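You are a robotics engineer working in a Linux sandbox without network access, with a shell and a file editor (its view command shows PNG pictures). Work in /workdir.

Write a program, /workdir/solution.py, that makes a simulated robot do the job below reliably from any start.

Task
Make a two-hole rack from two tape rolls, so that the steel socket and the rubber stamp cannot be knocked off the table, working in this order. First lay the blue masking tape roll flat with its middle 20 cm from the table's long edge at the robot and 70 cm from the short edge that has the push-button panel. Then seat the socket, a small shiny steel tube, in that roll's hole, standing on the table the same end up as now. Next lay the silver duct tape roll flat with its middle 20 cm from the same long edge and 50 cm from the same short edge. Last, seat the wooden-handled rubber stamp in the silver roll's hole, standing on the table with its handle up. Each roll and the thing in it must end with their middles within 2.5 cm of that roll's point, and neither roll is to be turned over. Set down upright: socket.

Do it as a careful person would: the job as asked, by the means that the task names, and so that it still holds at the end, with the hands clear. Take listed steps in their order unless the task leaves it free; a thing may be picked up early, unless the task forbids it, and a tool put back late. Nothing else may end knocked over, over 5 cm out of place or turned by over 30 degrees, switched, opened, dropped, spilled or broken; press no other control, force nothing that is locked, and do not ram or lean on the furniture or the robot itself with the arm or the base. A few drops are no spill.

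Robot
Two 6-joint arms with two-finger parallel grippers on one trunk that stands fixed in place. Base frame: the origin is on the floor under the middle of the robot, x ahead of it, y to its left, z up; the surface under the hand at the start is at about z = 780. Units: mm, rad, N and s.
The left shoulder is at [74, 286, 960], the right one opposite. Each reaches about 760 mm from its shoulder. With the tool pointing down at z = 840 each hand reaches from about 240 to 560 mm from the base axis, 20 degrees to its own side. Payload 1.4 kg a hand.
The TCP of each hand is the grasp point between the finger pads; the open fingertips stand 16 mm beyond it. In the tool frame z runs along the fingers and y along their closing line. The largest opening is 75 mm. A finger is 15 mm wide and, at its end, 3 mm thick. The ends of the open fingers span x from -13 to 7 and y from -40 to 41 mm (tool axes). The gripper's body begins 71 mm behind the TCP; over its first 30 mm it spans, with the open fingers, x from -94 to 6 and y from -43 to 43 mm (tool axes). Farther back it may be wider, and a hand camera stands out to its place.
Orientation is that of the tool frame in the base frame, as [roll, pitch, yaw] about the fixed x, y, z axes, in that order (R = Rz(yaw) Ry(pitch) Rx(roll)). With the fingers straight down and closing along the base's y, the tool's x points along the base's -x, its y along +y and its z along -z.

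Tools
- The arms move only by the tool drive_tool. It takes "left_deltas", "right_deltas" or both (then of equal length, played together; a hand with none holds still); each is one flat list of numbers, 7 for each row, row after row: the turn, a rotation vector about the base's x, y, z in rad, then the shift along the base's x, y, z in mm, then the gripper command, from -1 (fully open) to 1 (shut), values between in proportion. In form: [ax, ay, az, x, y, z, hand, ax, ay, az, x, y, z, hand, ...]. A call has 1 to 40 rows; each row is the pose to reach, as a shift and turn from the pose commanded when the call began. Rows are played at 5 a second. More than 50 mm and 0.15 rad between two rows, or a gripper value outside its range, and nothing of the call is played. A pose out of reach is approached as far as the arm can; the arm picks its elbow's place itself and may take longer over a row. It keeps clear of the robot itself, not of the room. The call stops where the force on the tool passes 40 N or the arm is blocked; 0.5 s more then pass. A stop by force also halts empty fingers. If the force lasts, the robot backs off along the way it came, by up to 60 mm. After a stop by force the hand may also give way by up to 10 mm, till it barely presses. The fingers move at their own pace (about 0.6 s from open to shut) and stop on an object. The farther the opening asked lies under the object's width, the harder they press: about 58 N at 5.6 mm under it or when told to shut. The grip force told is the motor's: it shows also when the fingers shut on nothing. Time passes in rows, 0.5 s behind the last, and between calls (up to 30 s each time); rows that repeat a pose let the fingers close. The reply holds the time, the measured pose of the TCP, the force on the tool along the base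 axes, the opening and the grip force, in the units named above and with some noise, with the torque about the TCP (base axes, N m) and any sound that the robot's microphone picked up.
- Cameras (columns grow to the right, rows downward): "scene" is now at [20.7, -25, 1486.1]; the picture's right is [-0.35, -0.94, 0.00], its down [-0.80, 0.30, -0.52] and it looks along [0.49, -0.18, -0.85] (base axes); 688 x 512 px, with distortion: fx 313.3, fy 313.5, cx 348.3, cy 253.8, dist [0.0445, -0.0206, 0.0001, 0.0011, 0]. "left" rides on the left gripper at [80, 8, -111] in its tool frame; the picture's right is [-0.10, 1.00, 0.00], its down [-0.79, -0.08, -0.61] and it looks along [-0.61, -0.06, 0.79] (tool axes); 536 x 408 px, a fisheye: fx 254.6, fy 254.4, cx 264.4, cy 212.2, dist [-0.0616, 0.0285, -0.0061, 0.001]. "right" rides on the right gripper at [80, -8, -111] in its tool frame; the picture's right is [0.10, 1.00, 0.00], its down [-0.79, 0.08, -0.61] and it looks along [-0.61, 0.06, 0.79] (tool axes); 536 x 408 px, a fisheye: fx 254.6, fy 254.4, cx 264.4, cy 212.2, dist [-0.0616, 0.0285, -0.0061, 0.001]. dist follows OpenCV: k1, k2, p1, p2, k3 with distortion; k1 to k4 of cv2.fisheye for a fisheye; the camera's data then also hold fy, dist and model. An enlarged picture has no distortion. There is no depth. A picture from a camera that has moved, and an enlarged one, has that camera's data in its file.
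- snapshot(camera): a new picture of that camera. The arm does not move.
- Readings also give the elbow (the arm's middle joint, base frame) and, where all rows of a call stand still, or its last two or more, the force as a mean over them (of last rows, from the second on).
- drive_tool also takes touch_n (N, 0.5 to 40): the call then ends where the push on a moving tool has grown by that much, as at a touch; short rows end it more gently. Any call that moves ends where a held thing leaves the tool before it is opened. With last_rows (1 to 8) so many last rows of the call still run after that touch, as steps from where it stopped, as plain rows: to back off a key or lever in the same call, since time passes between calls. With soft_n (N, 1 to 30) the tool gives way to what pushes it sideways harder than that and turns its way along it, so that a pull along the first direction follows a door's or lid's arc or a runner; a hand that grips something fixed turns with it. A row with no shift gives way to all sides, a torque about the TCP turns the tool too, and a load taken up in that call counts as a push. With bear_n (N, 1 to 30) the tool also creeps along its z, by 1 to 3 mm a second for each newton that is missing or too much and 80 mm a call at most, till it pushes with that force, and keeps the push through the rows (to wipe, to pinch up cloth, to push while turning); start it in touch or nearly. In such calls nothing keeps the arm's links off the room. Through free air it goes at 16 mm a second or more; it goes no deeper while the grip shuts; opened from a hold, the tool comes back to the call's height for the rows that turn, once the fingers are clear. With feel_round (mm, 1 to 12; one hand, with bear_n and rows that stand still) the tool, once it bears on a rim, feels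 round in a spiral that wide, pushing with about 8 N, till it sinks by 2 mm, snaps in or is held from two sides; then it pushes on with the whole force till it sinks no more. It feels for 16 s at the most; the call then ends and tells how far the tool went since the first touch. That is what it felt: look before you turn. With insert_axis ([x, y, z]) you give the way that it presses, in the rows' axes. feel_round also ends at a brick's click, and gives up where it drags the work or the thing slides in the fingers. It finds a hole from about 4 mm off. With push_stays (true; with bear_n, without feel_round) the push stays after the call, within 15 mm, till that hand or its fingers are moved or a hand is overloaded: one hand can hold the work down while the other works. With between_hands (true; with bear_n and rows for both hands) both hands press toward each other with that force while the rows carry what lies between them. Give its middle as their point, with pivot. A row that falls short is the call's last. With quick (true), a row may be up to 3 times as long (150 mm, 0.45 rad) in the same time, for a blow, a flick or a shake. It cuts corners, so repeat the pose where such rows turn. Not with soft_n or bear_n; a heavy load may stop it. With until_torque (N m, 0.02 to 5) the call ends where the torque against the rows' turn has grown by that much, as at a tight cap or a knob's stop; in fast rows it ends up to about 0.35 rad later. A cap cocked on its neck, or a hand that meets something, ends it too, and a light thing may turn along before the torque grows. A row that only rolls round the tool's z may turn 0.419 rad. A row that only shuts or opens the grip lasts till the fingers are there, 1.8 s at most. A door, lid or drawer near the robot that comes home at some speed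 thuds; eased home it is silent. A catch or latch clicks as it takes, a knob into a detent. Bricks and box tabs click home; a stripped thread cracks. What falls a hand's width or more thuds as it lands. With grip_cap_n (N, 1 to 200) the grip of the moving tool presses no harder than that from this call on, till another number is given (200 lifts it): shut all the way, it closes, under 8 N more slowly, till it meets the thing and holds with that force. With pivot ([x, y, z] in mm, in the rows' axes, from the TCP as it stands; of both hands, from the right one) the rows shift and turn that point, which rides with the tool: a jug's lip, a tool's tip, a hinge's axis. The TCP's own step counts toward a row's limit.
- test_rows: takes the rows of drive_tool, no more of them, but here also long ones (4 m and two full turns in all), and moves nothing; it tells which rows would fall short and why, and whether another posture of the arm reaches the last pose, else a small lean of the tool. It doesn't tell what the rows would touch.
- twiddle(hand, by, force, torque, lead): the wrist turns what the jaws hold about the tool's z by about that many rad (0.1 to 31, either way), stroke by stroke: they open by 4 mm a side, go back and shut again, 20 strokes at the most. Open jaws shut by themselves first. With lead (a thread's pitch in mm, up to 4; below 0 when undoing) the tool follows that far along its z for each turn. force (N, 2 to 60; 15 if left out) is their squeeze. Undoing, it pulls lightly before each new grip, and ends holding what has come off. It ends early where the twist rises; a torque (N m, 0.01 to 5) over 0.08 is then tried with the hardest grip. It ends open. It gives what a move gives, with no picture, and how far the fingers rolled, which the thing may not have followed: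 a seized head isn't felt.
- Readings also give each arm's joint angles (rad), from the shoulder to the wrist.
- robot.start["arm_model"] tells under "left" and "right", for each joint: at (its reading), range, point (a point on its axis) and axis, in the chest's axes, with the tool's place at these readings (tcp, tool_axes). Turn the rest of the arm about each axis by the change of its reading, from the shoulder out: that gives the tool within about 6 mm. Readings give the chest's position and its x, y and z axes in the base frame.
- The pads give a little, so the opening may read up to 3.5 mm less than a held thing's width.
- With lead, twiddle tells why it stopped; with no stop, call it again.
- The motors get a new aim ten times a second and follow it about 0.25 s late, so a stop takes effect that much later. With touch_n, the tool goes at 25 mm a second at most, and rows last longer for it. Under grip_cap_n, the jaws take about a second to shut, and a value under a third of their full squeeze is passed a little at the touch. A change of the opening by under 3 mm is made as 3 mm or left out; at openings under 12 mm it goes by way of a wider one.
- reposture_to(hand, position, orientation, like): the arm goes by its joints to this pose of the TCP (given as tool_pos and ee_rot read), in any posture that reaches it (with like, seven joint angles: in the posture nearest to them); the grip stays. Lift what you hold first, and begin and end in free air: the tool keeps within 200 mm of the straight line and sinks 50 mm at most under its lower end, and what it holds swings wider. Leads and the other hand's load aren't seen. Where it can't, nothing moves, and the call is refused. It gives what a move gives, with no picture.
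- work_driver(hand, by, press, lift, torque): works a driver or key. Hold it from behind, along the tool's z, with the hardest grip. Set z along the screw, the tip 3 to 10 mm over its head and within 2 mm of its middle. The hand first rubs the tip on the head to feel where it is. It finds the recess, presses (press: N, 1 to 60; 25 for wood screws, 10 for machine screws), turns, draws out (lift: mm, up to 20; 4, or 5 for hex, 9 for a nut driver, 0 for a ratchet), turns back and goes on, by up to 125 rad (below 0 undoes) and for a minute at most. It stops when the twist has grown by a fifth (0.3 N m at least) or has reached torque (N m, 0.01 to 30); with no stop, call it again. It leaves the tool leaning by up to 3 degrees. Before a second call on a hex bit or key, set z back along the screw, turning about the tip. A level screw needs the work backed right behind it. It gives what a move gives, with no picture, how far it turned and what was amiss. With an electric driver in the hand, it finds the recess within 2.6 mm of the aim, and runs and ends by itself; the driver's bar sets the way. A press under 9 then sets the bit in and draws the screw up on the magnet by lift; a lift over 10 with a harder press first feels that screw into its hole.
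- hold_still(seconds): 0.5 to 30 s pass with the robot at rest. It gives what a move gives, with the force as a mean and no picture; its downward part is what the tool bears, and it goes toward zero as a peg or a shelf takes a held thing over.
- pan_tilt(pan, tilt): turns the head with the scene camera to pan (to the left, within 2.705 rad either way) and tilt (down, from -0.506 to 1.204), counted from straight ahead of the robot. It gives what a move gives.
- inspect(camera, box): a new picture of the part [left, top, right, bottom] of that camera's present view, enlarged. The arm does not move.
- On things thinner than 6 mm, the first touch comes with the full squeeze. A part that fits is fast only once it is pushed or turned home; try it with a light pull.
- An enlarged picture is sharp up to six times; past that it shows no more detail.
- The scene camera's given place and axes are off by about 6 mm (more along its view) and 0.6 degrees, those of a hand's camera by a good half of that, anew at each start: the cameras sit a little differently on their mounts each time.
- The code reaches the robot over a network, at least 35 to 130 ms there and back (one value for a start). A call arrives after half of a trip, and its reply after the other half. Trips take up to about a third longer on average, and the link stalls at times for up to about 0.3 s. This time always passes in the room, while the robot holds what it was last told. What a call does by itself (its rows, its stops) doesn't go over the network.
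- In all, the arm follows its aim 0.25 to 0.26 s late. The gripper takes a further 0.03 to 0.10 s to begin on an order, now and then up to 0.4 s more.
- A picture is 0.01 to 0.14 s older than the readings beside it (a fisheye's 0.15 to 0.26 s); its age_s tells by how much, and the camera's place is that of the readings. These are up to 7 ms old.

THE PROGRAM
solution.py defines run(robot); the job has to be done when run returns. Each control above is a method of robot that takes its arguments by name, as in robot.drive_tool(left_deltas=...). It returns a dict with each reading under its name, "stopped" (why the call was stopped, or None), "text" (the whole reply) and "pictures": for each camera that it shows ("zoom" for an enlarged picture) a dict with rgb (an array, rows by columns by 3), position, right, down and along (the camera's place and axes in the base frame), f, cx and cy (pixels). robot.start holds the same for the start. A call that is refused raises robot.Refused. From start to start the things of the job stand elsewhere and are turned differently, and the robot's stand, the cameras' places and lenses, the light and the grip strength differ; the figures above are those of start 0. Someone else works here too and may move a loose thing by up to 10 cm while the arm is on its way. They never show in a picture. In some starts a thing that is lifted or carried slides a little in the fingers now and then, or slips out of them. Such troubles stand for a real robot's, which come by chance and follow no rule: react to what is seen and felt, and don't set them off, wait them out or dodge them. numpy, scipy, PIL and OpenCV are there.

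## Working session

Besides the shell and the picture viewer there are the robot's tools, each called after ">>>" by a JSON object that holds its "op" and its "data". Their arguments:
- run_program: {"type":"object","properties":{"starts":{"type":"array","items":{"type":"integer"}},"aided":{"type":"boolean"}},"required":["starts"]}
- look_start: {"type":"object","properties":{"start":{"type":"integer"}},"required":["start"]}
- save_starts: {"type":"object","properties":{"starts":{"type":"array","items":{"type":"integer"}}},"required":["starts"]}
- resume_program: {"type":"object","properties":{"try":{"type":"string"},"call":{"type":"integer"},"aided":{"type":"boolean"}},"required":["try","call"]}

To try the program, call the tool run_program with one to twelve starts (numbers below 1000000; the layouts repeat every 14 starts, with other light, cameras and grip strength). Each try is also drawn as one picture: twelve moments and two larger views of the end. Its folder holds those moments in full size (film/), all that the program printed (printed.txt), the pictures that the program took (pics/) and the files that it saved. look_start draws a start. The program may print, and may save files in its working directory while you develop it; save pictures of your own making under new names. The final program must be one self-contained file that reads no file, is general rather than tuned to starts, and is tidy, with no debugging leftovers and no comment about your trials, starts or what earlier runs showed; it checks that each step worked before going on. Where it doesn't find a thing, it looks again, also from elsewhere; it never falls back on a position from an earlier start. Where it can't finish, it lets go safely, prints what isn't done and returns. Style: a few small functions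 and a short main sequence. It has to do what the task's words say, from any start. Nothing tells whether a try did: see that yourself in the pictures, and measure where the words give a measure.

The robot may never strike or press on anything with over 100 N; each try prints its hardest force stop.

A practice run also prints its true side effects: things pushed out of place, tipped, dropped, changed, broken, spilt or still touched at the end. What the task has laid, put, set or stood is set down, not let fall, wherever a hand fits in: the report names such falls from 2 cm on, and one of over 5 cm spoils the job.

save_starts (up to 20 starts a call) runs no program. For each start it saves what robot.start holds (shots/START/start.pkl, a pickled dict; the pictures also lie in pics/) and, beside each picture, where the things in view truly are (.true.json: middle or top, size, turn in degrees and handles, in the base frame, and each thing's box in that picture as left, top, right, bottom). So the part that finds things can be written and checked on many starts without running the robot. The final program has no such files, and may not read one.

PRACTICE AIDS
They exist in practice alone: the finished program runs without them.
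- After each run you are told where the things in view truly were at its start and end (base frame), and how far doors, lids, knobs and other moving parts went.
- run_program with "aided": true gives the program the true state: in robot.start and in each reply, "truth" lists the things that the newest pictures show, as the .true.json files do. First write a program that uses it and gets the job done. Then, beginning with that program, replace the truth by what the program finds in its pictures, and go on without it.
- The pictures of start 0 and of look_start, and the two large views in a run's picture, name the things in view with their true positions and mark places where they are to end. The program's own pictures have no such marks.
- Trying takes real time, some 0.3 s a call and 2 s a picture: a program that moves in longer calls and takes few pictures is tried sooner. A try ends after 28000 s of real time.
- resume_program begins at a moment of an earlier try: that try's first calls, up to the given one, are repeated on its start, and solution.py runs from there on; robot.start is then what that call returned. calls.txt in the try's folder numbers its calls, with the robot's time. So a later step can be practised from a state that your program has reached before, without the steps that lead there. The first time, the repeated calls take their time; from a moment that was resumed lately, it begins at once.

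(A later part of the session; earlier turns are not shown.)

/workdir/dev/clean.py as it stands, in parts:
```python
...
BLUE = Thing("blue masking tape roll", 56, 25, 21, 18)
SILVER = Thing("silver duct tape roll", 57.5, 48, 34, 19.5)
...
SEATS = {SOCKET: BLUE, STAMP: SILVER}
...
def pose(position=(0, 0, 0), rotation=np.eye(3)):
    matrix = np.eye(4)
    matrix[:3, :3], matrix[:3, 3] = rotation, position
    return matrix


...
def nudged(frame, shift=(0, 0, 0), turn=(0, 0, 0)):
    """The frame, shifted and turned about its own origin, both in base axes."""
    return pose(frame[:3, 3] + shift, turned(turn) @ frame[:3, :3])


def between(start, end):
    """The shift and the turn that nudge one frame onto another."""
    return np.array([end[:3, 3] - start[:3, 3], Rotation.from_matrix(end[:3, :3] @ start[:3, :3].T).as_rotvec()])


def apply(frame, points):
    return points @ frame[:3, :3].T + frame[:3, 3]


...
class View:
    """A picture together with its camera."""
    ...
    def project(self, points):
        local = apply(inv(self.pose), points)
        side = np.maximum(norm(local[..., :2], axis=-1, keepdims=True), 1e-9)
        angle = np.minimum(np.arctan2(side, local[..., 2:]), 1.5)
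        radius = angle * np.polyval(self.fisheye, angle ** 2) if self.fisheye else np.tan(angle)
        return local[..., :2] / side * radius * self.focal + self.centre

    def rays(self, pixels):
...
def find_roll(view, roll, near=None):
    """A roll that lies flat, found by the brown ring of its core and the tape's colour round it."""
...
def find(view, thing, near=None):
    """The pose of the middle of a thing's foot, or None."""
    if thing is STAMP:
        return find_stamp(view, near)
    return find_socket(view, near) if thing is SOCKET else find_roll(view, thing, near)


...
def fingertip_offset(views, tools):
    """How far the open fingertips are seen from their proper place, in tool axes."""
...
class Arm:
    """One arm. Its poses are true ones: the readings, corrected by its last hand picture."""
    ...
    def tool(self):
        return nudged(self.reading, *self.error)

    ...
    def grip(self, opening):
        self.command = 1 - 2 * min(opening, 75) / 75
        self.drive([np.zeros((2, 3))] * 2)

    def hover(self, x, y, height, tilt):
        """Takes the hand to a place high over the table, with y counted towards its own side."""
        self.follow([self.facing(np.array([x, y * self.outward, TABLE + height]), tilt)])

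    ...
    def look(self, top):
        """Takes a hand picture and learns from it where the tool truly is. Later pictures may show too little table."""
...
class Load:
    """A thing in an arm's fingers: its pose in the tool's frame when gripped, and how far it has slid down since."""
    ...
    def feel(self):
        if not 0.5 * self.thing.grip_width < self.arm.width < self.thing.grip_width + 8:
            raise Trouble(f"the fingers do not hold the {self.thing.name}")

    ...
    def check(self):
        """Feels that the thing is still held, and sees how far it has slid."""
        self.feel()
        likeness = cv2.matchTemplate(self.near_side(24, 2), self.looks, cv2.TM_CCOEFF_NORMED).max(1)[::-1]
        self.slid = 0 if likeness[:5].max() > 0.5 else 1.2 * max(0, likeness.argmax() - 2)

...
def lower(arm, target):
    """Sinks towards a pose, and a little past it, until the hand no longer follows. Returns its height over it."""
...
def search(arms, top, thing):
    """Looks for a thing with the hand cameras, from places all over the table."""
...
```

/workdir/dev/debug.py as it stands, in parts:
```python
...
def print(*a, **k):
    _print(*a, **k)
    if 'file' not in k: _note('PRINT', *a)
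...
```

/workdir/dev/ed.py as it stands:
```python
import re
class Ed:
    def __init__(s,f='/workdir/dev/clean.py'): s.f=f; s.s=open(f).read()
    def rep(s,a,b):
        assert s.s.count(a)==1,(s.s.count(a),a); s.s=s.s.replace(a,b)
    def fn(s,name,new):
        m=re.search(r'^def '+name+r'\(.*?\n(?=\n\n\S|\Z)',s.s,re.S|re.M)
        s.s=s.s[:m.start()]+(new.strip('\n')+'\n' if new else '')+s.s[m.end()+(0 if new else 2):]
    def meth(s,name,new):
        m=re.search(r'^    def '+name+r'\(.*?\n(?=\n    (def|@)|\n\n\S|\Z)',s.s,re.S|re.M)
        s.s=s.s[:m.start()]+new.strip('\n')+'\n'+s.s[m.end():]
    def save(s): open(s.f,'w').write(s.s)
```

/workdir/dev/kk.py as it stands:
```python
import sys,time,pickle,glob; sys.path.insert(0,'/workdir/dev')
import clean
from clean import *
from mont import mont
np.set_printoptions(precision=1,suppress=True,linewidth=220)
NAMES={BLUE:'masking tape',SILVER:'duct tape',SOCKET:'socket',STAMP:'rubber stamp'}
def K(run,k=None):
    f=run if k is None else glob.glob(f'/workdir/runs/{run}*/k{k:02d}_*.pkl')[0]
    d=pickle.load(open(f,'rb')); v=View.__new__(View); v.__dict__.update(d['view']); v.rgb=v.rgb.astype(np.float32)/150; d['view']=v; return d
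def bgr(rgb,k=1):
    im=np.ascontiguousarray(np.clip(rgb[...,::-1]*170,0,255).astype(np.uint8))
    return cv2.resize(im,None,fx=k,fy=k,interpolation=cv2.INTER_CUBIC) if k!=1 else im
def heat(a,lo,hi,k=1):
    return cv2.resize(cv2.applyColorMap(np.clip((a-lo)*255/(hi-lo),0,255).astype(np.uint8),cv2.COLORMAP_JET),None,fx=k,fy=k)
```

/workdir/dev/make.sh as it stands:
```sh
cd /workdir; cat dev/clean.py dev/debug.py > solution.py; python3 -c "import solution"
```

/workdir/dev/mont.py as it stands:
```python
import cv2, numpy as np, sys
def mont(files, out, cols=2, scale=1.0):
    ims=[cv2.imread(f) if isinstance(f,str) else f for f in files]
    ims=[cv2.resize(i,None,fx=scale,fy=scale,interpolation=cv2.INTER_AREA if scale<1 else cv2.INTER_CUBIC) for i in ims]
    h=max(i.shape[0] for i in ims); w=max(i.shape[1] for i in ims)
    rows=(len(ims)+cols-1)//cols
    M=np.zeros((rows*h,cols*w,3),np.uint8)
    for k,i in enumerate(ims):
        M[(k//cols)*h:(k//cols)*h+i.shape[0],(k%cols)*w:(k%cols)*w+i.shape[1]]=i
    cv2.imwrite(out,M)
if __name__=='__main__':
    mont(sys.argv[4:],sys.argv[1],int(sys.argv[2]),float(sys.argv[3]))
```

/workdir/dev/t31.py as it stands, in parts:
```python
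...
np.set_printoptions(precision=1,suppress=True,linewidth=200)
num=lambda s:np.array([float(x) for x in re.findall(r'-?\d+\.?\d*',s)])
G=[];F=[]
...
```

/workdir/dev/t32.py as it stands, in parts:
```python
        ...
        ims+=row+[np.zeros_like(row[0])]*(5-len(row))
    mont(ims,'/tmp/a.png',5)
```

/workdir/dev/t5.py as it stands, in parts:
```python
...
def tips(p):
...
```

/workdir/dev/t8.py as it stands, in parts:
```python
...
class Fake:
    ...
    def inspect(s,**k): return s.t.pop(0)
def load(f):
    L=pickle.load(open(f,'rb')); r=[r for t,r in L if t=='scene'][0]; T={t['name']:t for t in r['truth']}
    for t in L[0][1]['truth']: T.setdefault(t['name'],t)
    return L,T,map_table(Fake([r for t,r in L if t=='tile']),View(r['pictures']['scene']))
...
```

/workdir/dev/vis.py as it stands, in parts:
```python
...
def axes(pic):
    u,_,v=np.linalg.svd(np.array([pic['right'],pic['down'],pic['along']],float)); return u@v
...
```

```bash
cd /workdir && grep -E "SURVEY|    blue|PLAN|LOWERED|TAKEN|PRINT|SIDE" runs/014_start42/notes.txt runs/014_start39/notes.txt -h | cut -c1-190; grep -h SIDE runs/014*/notes.txt | awk '{n=$5; for(i=1;i<=NF;i++) if($i=="zero") z=$(i+1); a[n]=a[n]" "z} END{for(k in a){print k; system("echo "a[k]" | tr \" \" \"\\n\" | sort -n | head -12 | tr \"\\n\" \" \"; echo")}}'
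```

```text
[22 t=24] SURVEY k01 7.2s points [array([ 469., -181.]), array([470.3,  19. ])] eye [  31.6    7.8 1496.4]
[22 t=24]     blue masking tape roll [ 344.7 -337.9  780. ] tilt 0.0 head -0 true [338.0, -340.0, 792.0] tilt 0 yaw -30.0 z [780.0, 805.0]
[22 t=24] PLAN blue masking tape roll right [ 332.9 -383.7  801. ] tilt 25.0 head -8 -> [ 476.7 -227.7  801. ] tilt 25.0 head 16 4.5s
[30 t=52] TAKEN blue masking tape roll [ 4.7 46.9 19.8] [-43.1   0.3 -90.2]
[33 t=54]   SIDE k05 blue masking tape roll zero 0.84 best 0.84 at 0 tool [ 332.8 -383.7  829.5] true [323.0, -341.0, 822.0] tilt 1 yaw -15.0 z [809.0, 835.0]
[35 t=58]   SIDE k06 blue masking tape roll zero 0.76 best 0.76 at 0 tool [ 477.7 -228.1  828.6] true [445.0, -180.0, 822.0] tilt 2 yaw 9.0 z [807.0, 837.0]
[43 t=68] LOWERED 1.2505895423107631
[44 t=68]   SIDE k08 blue masking tape roll zero 0.87 best 0.87 at 0 tool [ 478.8 -227.   801.2] true [451.0, -188.0, 793.0] tilt 0 yaw 9.0 z [780.0, 806.0]
[58 t=82] SURVEY k09 6.9s points [array([ 469.1, -181. ]), array([470.4,  19. ])] eye [  31.6    7.8 1496.4]
[58 t=82]     blue masking tape roll [ 459.5 -189.1  780. ] tilt 0.0 head -0 true [451.0, -190.0, 792.0] tilt 0 yaw 10.0 z [780.0, 805.0]
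[58 t=82] PLAN blue masking tape roll right [ 466.6 -235.9  801. ] tilt 25.0 head 15 -> [ 476.8 -227.7  801. ] tilt 25.0 head 16 3.6s
[66 t=112] TAKEN blue masking tape roll [ 4.9 46.5 20.8] [-42.9  -0.7 -90.3]
[69 t=114]   SIDE k13 blue masking tape roll zero 0.85 best 0.85 at 0 tool [ 467.3 -235.9  831.4] true [438.0, -197.0, 822.0] tilt 0 yaw 30.0 z [809.0, 835.0]
[75 t=126] PRINT Traceback (most recent call last):
[22 t=24] SURVEY k01 6.7s points [array([ 500.6, -128. ]), array([499.,  72.])] eye [  31.6    7.6 1491. ]
[22 t=24]     blue masking tape roll [ 395.1 -295.5  780. ] tilt 0.0 head -0 true [403.0, -297.0, 792.0] tilt 0 yaw 63.0 z [780.0, 805.0]
[22 t=24] PLAN blue masking tape roll right [ 390.1 -342.6  801. ] tilt 25.0 head 1 -> [ 512.5 -173.8  801. ] tilt 25.0 head 21 3.4s
[30 t=50] TAKEN blue masking tape roll [ 4.9 47.3 22.1] [-42.4  -0.  -90.6]
[33 t=53]   SIDE k05 blue masking tape roll zero 0.06 best 0.30 at 24 tool [ 390.3 -343.3  832.4] true [395.0, -299.0, 801.0] tilt 2 yaw 76.0 z [785.0, 817.0]
[34 t=53]   SIDE k06 blue masking tape roll zero 0.06 best 0.29 at 24 tool [ 390.3 -343.3  832.4] true [395.0, -299.0, 801.0] tilt 2 yaw 76.0 z [785.0, 817.0]
[40 t=64] PRINT occurred:
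socket
0.20 0.50 0.55 0.63 0.63 0.65 0.74 0.74 0.77 0.77 0.78 0.78 
rubber
0.24 0.26 0.30 0.34 0.37 0.42 0.54 0.60 0.62 0.77 0.77 0.78 
silver
-0.01 0.06 0.81 0.85 0.91 0.93 0.93 0.94 0.94 0.94 0.94 0.94 
blue
0.06 0.06 0.76 0.77 0.80 0.80 0.80 0.81 0.81 0.82 0.82 0.82 
```

```bash
cd /workdir && cat > dev/t34.py <<'E'
from kk import *
import re
num=lambda s:np.array([float(x) for x in re.findall(r'-?\d+\.?\d*',s)])
for run in sorted(glob.glob('/workdir/runs/014*')):
    out=[]
    fs=sorted(glob.glob(run+'/k*.pkl'),key=lambda f:int(re.search(r'/k(\d+)',f)[1]))
    for i,f in enumerate(fs):
        if not f.endswith('side.pkl'): continue
        d=K(f)
        if d['below'] or 'roll' not in d['thing']: continue
        thing=BLUE if 'blue' in d['thing'] else SILVER; n=NAMES[thing]
        before=K(fs[i-1])['truth'][n]; now=d['truth'][n]; after=K(fs[i+1])
        guess=(d['tool']@d['held'])[:3,3]; p=find_roll(d['view'],thing,guess)
        dt=np.subtract(now['centre'],before['centre'])[:2]
        out.append(f"{n[:4]} dyaw {now['yaw']-before['yaw']:.0f}/{after['truth'][n]['yaw']-before['yaw']:.0f} true {dt} seen {None if p is None else (p[:3,3]-guess)[:2]}")
    print(run[-7:],' | '.join(out[:4]))
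E
python3 dev/t34.py; grep -H SIDE runs/014*/notes.txt | awk '{for(i=1;i<=NF;i++) if($i=="zero" && $(i+1)<0.66) print}' | cut -c6-200
```

```text
start27 mask dyaw 3/3 true [-1. -4.] seen [-0.6 -2.8] | duct dyaw 0/0 true [ 0. -3.] seen [ 1.9 -2.5]
start31 mask dyaw -3/-3 true [3. 0.] seen [5.3 1.2] | duct dyaw 1/1 true [-1. -1.] seen [ 2.3 -1.5]
start38 mask dyaw 5/5 true [-4. -2.] seen [-0.5  0.3] | duct dyaw 0/0 true [-1. -1.] seen [ 3.4 -1.2]
start39 mask dyaw -1/13 true [1. 0.] seen [1.9 0.4]
start40 mask dyaw -19/-18 true [19. -3.] seen [23.9 -2.6] | mask dyaw -15/-15 true [16.  2.] seen [18.7  4.8] | mask dyaw -21/-21 true [17.  5.] seen [20.   6.5] | mask dyaw -14/-15 true [15.  5.] seen [19.1  5.7]
start41 mask dyaw 1/1 true [-1. -1.] seen [-1. -1.] | duct dyaw 2/2 true [-2. -2.] seen [ 2.7 -3.4]
start42 mask dyaw 15/15 true [-13.  -1.] seen [-15.1  -2.5] | mask dyaw 20/20 true [-12.  -6.] seen [-12.1  -6.6]
start43 mask dyaw 2/2 true [-2. -1.] seen [-0.  -1.1] | duct dyaw 2/2 true [-4. -4.] seen None
start44 mask dyaw 1/0 true [ 1. -2.] seen [ 1.3 -0.5] | duct dyaw -6/-6 true [ 6. -3.] seen [ 6.3 -7. ]
start45 mask dyaw 0/0 true [ 0. -2.] seen [ 1.1 -1. ] | duct dyaw 1/1 true [-1. -1.] seen [ 1.3 -1.3]
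start46 mask dyaw 5/1 true [-4. -2.] seen [-2.7 -1.1] | duct dyaw 4/4 true [-3. -1.] seen [ 1.6 -0.5]
start47 mask dyaw 0/0 true [ 1. -1.] seen [ 1.3 -0.1]
014_start27/notes.txt:[90 t=139]   SIDE k17 socket zero 0.63 best 0.63 at -1 tool [ 513.1 -173.1  801.6] true [513.0, -186.0, 794.0] tilt 1 yaw -73.0 z [780.0, 808.0]
014_start27/notes.txt:[183 t=283]   SIDE k34 rubber stamp zero 0.37 best 0.37 at 1 tool [518.3  26.4 841.7] true [511.0, 16.0, 819.0] tilt 1 yaw -96.0 z [780.0, 859.0]
014_start31/notes.txt:[165 t=260]   SIDE k32 rubber stamp zero 0.62 best 0.62 at 0 tool [503.4  55.2 911.2] true [510.0, 65.0, 887.0] tilt 1 yaw -55.0 z [848.0, 927.0]
014_start31/notes.txt:[183 t=278]   SIDE k34 rubber stamp zero 0.26 best 0.26 at -2 tool [507.4  56.9 842. ] true [511.0, 69.0, 819.0] tilt 1 yaw -54.0 z [780.0, 859.0]
014_start38/notes.txt:[188 t=269]   SIDE k34 rubber stamp zero 0.42 best 0.42 at 1 tool [508.9 119.2 842.1] true [517.0, 117.0, 819.0] tilt 1 yaw -67.0 z [780.0, 859.0]
014_start39/notes.txt:[33 t=53]   SIDE k05 blue masking tape roll zero 0.06 best 0.30 at 24 tool [ 390.3 -343.3  832.4] true [395.0, -299.0, 801.0] tilt 2 yaw 76.0 z [785.0, 817.0]
014_start39/notes.txt:[34 t=53]   SIDE k06 blue masking tape roll zero 0.06 best 0.29 at 24 tool [ 390.3 -343.3  832.4] true [395.0, -299.0, 801.0] tilt 2 yaw 76.0 z [785.0, 817.0]
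014_start41/notes.txt:[91 t=139]   SIDE k17 socket zero 0.55 best 0.55 at -1 tool [ 504.8 -177.6  798.2] true [513.0, -181.0, 794.0] tilt 1 yaw -74.0 z [780.0, 808.0]
014_start41/notes.txt:[120 t=193]   SIDE k23 silver duct tape roll zero 0.06 best 0.82 at 8 tool [480.6 -15.4 846.3] true [508.0, 21.0, 827.0] tilt 2 yaw -17.0 z [800.0, 855.0]
014_start41/notes.txt:[128 t=201]   SIDE k25 silver duct tape roll zero -0.01 best 0.88 at 8 tool [478.5 -17.6 824.7] true [509.0, 17.0, 808.0] tilt 3 yaw -17.0 z [780.0, 836.0]
014_start41/notes.txt:[179 t=278]   SIDE k34 rubber stamp zero 0.30 best 0.30 at 0 tool [503.7  19.3 841.1] true [506.0, 18.0, 819.0] tilt 0 yaw -96.0 z [780.0, 858.0]
014_start43/notes.txt:[89 t=130]   SIDE k17 socket zero 0.65 best 0.65 at -1 tool [ 512.6 -131.6  801. ] true [515.0, -133.0, 794.0] tilt 1 yaw -10.0 z [780.0, 808.0]
014_start43/notes.txt:[163 t=247]   SIDE k32 rubber stamp zero 0.60 best 0.60 at 0 tool [504.2  66.1 915.8] true [504.0, 67.0, 889.0] tilt 1 yaw -61.0 z [849.0, 929.0]
014_start43/notes.txt:[182 t=266]   SIDE k34 rubber stamp zero 0.34 best 0.34 at -1 tool [507.8  67.7 843.6] true [509.0, 66.0, 819.0] tilt 1 yaw -61.0 z [780.0, 858.0]
014_start44/notes.txt:[182 t=264]   SIDE k34 rubber stamp zero 0.54 best 0.54 at 0 tool [469.8  64.  841.6] true [468.0, 67.0, 819.0] tilt 1 yaw -76.0 z [780.0, 859.0]
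014_start45/notes.txt:[181 t=262]   SIDE k34 rubber stamp zero 0.24 best 0.24 at -1 tool [516.3  67.2 840.9] true [510.0, 68.0, 819.0] tilt 1 yaw -40.0 z [780.0, 859.0]
014_start46/notes.txt:[77 t=117]   SIDE k14 socket zero 0.63 best 0.63 at 0 tool [538.9 -22.6 845.1] true [536.0, -21.0, 841.0] tilt 2 yaw -30.0 z [826.0, 855.0]
014_start46/notes.txt:[79 t=119]   SIDE k15 socket zero 0.50 best 0.50 at 0 tool [ 557.3 -129.   848.9] true [552.0, -125.0, 846.0] tilt 3 yaw -39.0 z [832.0, 861.0]
014_start46/notes.txt:[96 t=136]   SIDE k17 socket zero 0.20 best 0.62 at 9 tool [ 558.4 -129.   800.4] true [562.0, -133.0, 794.0] tilt 1 yaw -40.0 z [780.0, 808.0]
```

```bash
cd /workdir && grep -H " tips " runs/014*/notes.txt runs/012*/notes.txt | sed -E 's/runs.(.*).notes.txt.*tips/\1/' | paste - - - - ; cat > dev/t35.py <<'E'
from kk import *
ims=[]
for r,ks in (('014_start40',(3,4)),('014_start42',(3,4)),('014_start45',(3,4))):
    for k in ks:
        d=K(r,k); v=d['view']; im=bgr(v.rgb)
        w=d.get('width',17)/2
        P=apply(d['tool'],np.array([[x,s*w,z] for s in (-1,1) for x,z in ((6.3,14),(-6,14),(0,0))]))
        im=cv2.resize(im[90:300,160:430],None,fx=2,fy=2,interpolation=cv2.INTER_CUBIC)
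        for p in v.project(P): cv2.circle(im,tuple(((p-(160,90))*2).astype(int)),2,(0,255,0),-1)
        cv2.putText(im,f'{r} {k}',(5,15),0,0.5,(0,255,0)); ims.append(im)
mont(ims,'/tmp/a.png',2)
E
python3 dev/t35.py
```

```text
014_start27 [-2.2 -1.   2.4]	014_start27 [ 2.5 -3.  -2.9]	014_start31 [ 1.8 -3.4 -6.1]	014_start31 [-1.1 -1.8  3.7]
014_start38 [ 2.9  3.2 -4.1]	014_start38 [-3.1  3.4  1.8]	014_start39 [-6.   2.9  0.1]	014_start39 [-1.2 -1.1  3.1]
014_start40 [1.9 2.3 1.4]	014_start40 [0. 0. 0.]	014_start41 [-0.6  1.4 -1.3]	014_start41 [ 2.6 -1.  -5.1]
014_start42 [-2.2  3.   0.6]	014_start42 [0. 0. 0.]	014_start43 [ 0.1 -1.2 -1.7]	014_start43 [-0.3 -1.7 -1.7]
014_start44 [0. 0. 0.]	014_start44 [-2.1  0.5  2.8]	014_start45 [1.1 1.6 3.4]	014_start45 [-0.4 -2.5  1. ]
014_start46 [ 0.8  1.3 -2. ]	014_start46 [ 4.4 -2.1 -0.4]	014_start47 [ 4.8  0.4 -2.5]	014_start47 [ 2.8  0.2 -3.6]
012_start26 [ 2.3  0.8 -0.3]	012_start26 [ 3.2  0.4 -5.2]	012_start27 [-2.2 -1.   2.4]	012_start27 [ 2.5 -3.1 -3. ]
012_start28 [-1.6 -0.9 -0.7]	012_start28 [-3.6  3.3  3.8]	012_start29 [-1.5  6.3 -1.9]	012_start29 [-2.6 -1.2  1.9]
012_start30 [0. 0. 0.]	012_start30 [ 0.5 -2.5 -5.1]	012_start31 [ 1.9 -3.4 -6. ]	012_start31 [-1.1 -1.9  3.7]
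012_start32 [-3.6 -1.6 -2.7]	012_start32 [2.5 1.1 1.9]	012_start33 [ 2.8 -0.5 -2.1]	012_start33 [-1.3 -2.1 -3.5]
012_start34 [ 4.3 -0.8 -2.3]	012_start34 [-1.  -0.8  2.3]	012_start35 [-0.3  0.3  2.9]	012_start35 [ 4.7 -0.6 -4.3]
012_start36 [-1.9 -0.6 -1.5]	012_start36 [-1.7  0.4  0.9]	012_start37 [-5.  -1.5  0.6]	012_start37 [-0.4  4.4 -0. ]
```

View /tmp/a.png

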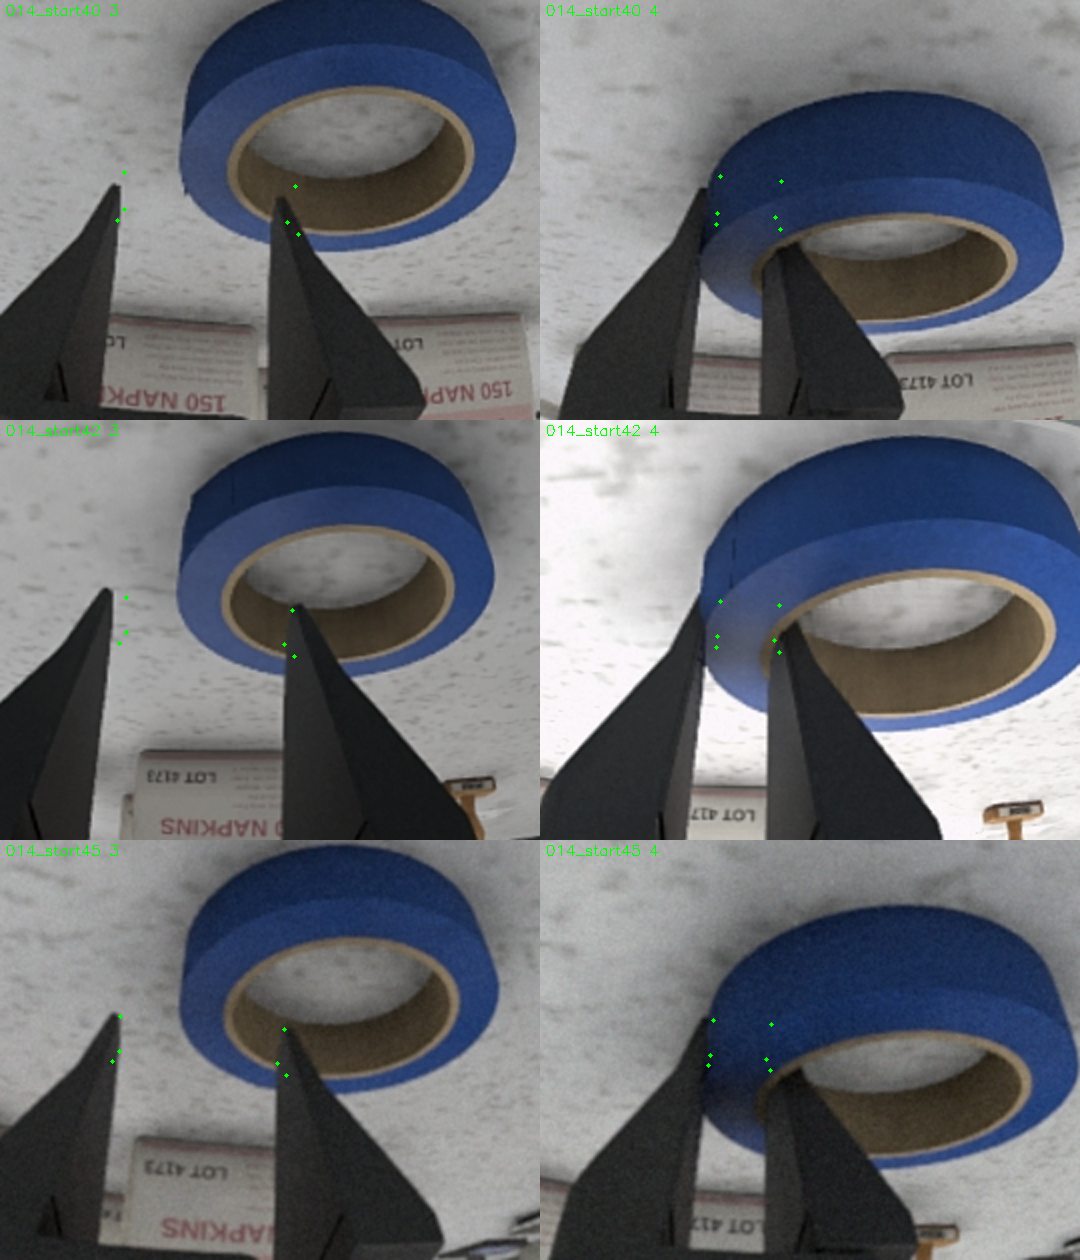

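```bash
cd /workdir && ls runs/014_start40/pics | head -20; cat runs/014_start40/pics/$(ls runs/014_start40/pics | grep zoom | grep json | head -1); head -14 runs/014_start40/calls.txt | cut -c1-150; ls dev
```

```text
000_left.json
000_left.png
000_right.json
000_right.png
000_scene.json
000_scene.png
003_zoom.json
003_zoom.png
006_zoom.json
006_zoom.png
012_zoom.json
012_zoom.png
014_zoom.json
014_zoom.png
020_scene.json
020_scene.png
021_zoom.json
021_zoom.png
022_zoom.json
022_zoom.png
{"position": [240.7, 294.4, 1099.6], "right": [0.1699, 0.9853, 0.0118], "down": [0.7169, -0.1319, 0.6847], "along": [0.6763, -0.1079, -0.7287], "f": 625.6, "cx": 256.6, "cy": 330.8, "age_s": 0.178}1 1.0 s drive_tool
2 3.4 s drive_tool
3 3.4 s inspect
4 5.0 s drive_tool
5 5.1 s inspect
6 6.8 s drive_tool
7 10.8 s drive_tool
8 11.8 s drive_tool
9 14.1 s drive_tool
10 14.2 s inspect
11 15.8 s drive_tool
12 15.8 s inspect
13 17.5 s drive_tool
14 21.5 s drive_tool
base.py
cache.py
clean.py
clean_v1.py
clean_v2.py
clean_v3.py
clean_v4.py
debug.py
e1.py
e2.py
e3.py
e4.py
ed.py
entry.py
exp_slide.py
kin.py
kk.py
m1.png
m2.png
make.sh
map10.png
map13.png
map2.png
map5.png
maps.pkl
mont.py
p1.py
reg10.png
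reg13.png
reg2.png
reg5.png
slides.py
stampviews.pkl
swivel.py
t1.py
t10.py
t11.py
t12.py
t13.py
t14.py
t15.py
t16.py
t17.py
t18.py
t19.py
t2.py
t20.py
t21.py
t22.py
t23.py
t24.py
t25.py
t26.py
t3.py
t30.py
t31.py
t32.py
t33.py
t34.py
t35.py
t4.py
t5.py
t6.py
t7.py
t8.py
t9.py
vis.py
```

```bash
cd /workdir && ls shots | head -30 | tr '\n' ' '; cat > dev/t36.py <<'E'
from kk import *
import json,re
from PIL import Image
class R: pass
def mounts(n):
    r=R(); r.start=pickle.load(open(f'/workdir/shots/{n}/start.pkl','rb')); return [Arm(r,s).mount for s in ('left','right')]
M=mounts(0)
def pic(f):
    d=json.load(open(f)); d['rgb']=np.array(Image.open(f[:-4]+'png').convert('RGB')); return View(d)
def cal(run):
    fs=sorted(glob.glob(run+'/pics/*_zoom.json'))[:4]
    for side in (0,1):
        views=[pic(f) for f in fs[2*side:2*side+2]]
        z=np.array([between(M[side],M[side])]); 
        yield side,views,M[side]
if __name__=='__main__':
  print(mounts(1)[1]-M[1])
  ims=[]
  for run in sorted(glob.glob('/workdir/runs/01[0124]*')):
    for side,views,m in cal(run):
        light = np.max([view.rgb.max(2) / np.percentile(view.rgb.max(2), 80) for view in views], 0)
        patches = ndimage.label(light < 0.4)[0]; tips = []
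        for sd in (patches[-90:-30, 20:60], patches[-90:-30, -60:-20]):
            pixels = np.argwhere(patches == np.bincount(sd.ravel(), sd.ravel() > 0).argmax())[:, ::-1]
            tips.append(pixels[pixels[:, 1] < pixels[:, 1].min() + 6].mean(0))
        # zoom axes equal the camera's only if the zoom is not re-aimed: use the start picture's relation instead
        print(run[-11:],side,np.round(tips).ravel(), views[0].focal, views[0].centre,views[0].size) if run[-2:] in ('40','42','44','30','45') else 0
        if (run[-11:],side) in (('014_start40',1),('014_start42',1),('014_start44',0),('012_start30',0)):
            im=np.ascontiguousarray(np.clip(light*200,0,255).astype(np.uint8)); im=cv2.cvtColor(im,cv2.COLOR_GRAY2BGR)
            for t in tips: cv2.circle(im,tuple(t.astype(int)),3,(0,255,0),-1)
            ims+=[np.ascontiguousarray(views[0].rgb[...,::-1].astype(np.uint8)),im]
  mont(ims,'/tmp/a.png',2)
E
python3 dev/t36.py
```

```text
0 1 10 11 12 13 14 15 16 17 18 19 2 3 4 5 6 7 8 9 [[ 0.   0.  -0.   0.4]
 [-0.   0.  -0.   0.4]
 [ 0.  -0.  -0.  -0.3]
 [ 0.   0.   0.   0. ]]
012_start30 0 [ 79. 269. 436. 239.] [625.6 625.6] [256.6 330.8] [536 536]
012_start30 1 [ 75. 249. 420. 278.] [625.6 625.6] [256.6 330.8] [536 536]
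014_start40 0 [ 96. 258. 432. 229.] [625.6 625.6] [256.6 330.8] [536 536]
014_start40 1 [ 82. 254. 400. 279.] [625.6 625.6] [256.6 330.8] [536 536]
014_start42 0 [104. 276. 435. 246.] [625.6 625.6] [256.6 330.8] [536 536]
014_start42 1 [ 61. 232. 432. 263.] [625.6 625.6] [256.6 330.8] [536 536]
014_start44 0 [101. 262. 419. 233.] [625.6 625.6] [256.6 330.8] [536 536]
014_start44 1 [ 95. 243. 421. 271.] [625.6 625.6] [256.6 330.8] [536 536]
014_start45 0 [ 97. 260. 427. 229.] [625.6 625.6] [256.6 330.8] [536 536]
014_start45 1 [ 79. 240. 411. 267.] [625.6 625.6] [256.6 330.8] [536 536]
```

View /tmp/a.png

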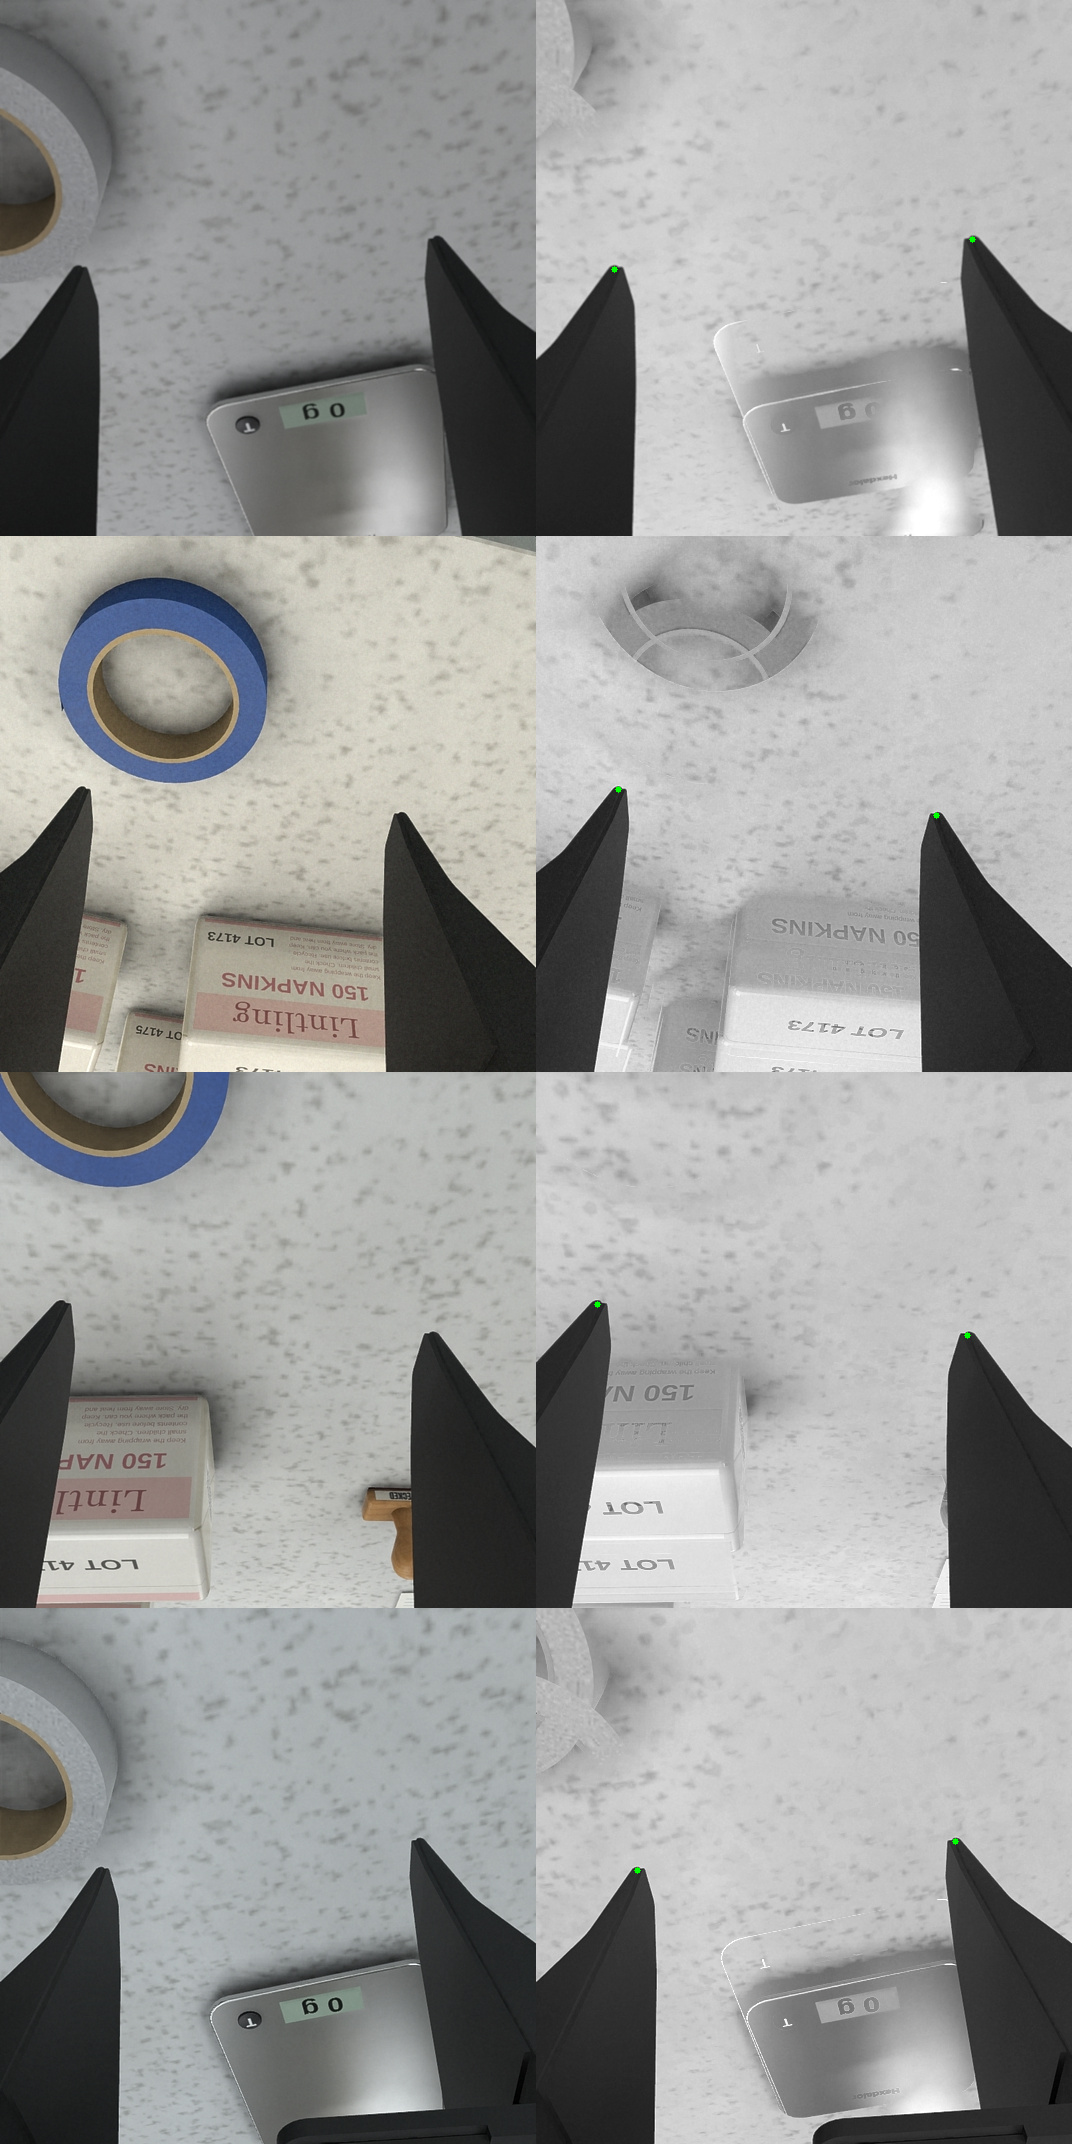

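```bash
cd /workdir/dev && python3 - <<'E'
from ed import Ed
e=Ed()
e.rep('''    return offset if norm(offset) < 9 and abs(tips[0, 0] - tips[1, 0]) < 3 else np.zeros(3)
''','''    return offset if norm(offset) < 25 and abs(tips[0, 0] - tips[1, 0]) < 3 else None
''')
e.rep('''    """How far the open fingertips are seen from their proper place, in tool axes."""''','''    """How far the open fingertips are seen from their proper place, in tool axes; None if they are not made out."""''')
e.meth('calibrate','''
    def calibrate(self):
        """Finds where the hand camera sits, from the open fingertips seen against changing ground."""
        views = []
        self.grip(75)
        for x in (330, 390, 450, 290):
            self.hover(x, 280, 220, 0.1)
            views.append(View(self.robot.inspect(camera=self.side, box=[170, 130, 366, 250])["pictures"]["zoom"]))
            offset = fingertip_offset(views, self.reading) if len(views) > 1 else None
            if offset is not None:
                self.mount = nudged(self.mount, -offset)
                break
''')
e.rep("def fingertip_offset(views, tools):","def fingertip_offset(views, tool):")
e.rep("rays = views[0].rays(np.array(tips)) @ tools[0][:3, :3]","rays = views[-1].rays(np.array(tips)) @ tool[:3, :3]")
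e.rep("tips = apply(inv(tools[0]), views[0].pose[:3, 3])","tips = apply(inv(tool), views[-1].pose[:3, 3])")
e.rep('''        height = lower(arm, target)
        load.check()
''','''        height = lower(arm, target)
        load.feel()
''')
e.rep('''    arm.grip(0)
    return Load(arm, thing, place)
''','''    arm.grip(0)
    swung = None if thing in SEATS else find(arm.look(scene.top), thing, mapped)  # a roll may swing as it is gripped
    return Load(arm, thing, place if swung is None else swung)
''')
e.save()
E
sh make.sh; grep -n "def fingertip_offset" -A16 clean.py
```

```text
383:def fingertip_offset(views, tool):
384-    """How far the open fingertips are seen from their proper place, in tool axes; None if they are not made out."""
385-    light = np.max([view.rgb.max(2) / np.percentile(view.rgb.max(2), 80) for view in views], 0)
386-    patches = ndimage.label(light < 0.4)[0]
387-    tips = []
388-    for side in (patches[-90:-30, 20:60], patches[-90:-30, -60:-20]):
389-        pixels = np.argwhere(patches == np.bincount(side.ravel(), side.ravel() > 0).argmax())[:, ::-1]
390-        tips.append(pixels[pixels[:, 1] < pixels[:, 1].min() + 6].mean(0))
391-    rays = views[-1].rays(np.array(tips)) @ tool[:3, :3]
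392-    rays /= rays[:, 2:]
393-    tips = apply(inv(tool), views[-1].pose[:3, 3]) + rays * 77.5 / (abs(rays[0, 1] - rays[1, 1]) + 1e-6)
394-    offset = tips.mean(0) - (6.3, 0, 14)
395-    return offset if norm(offset) < 25 and abs(tips[0, 0] - tips[1, 0]) < 3 else None
396-
397-
398-class Arm:
399-    """One arm. Its poses are true ones: the readings, corrected by its last hand picture."""
```

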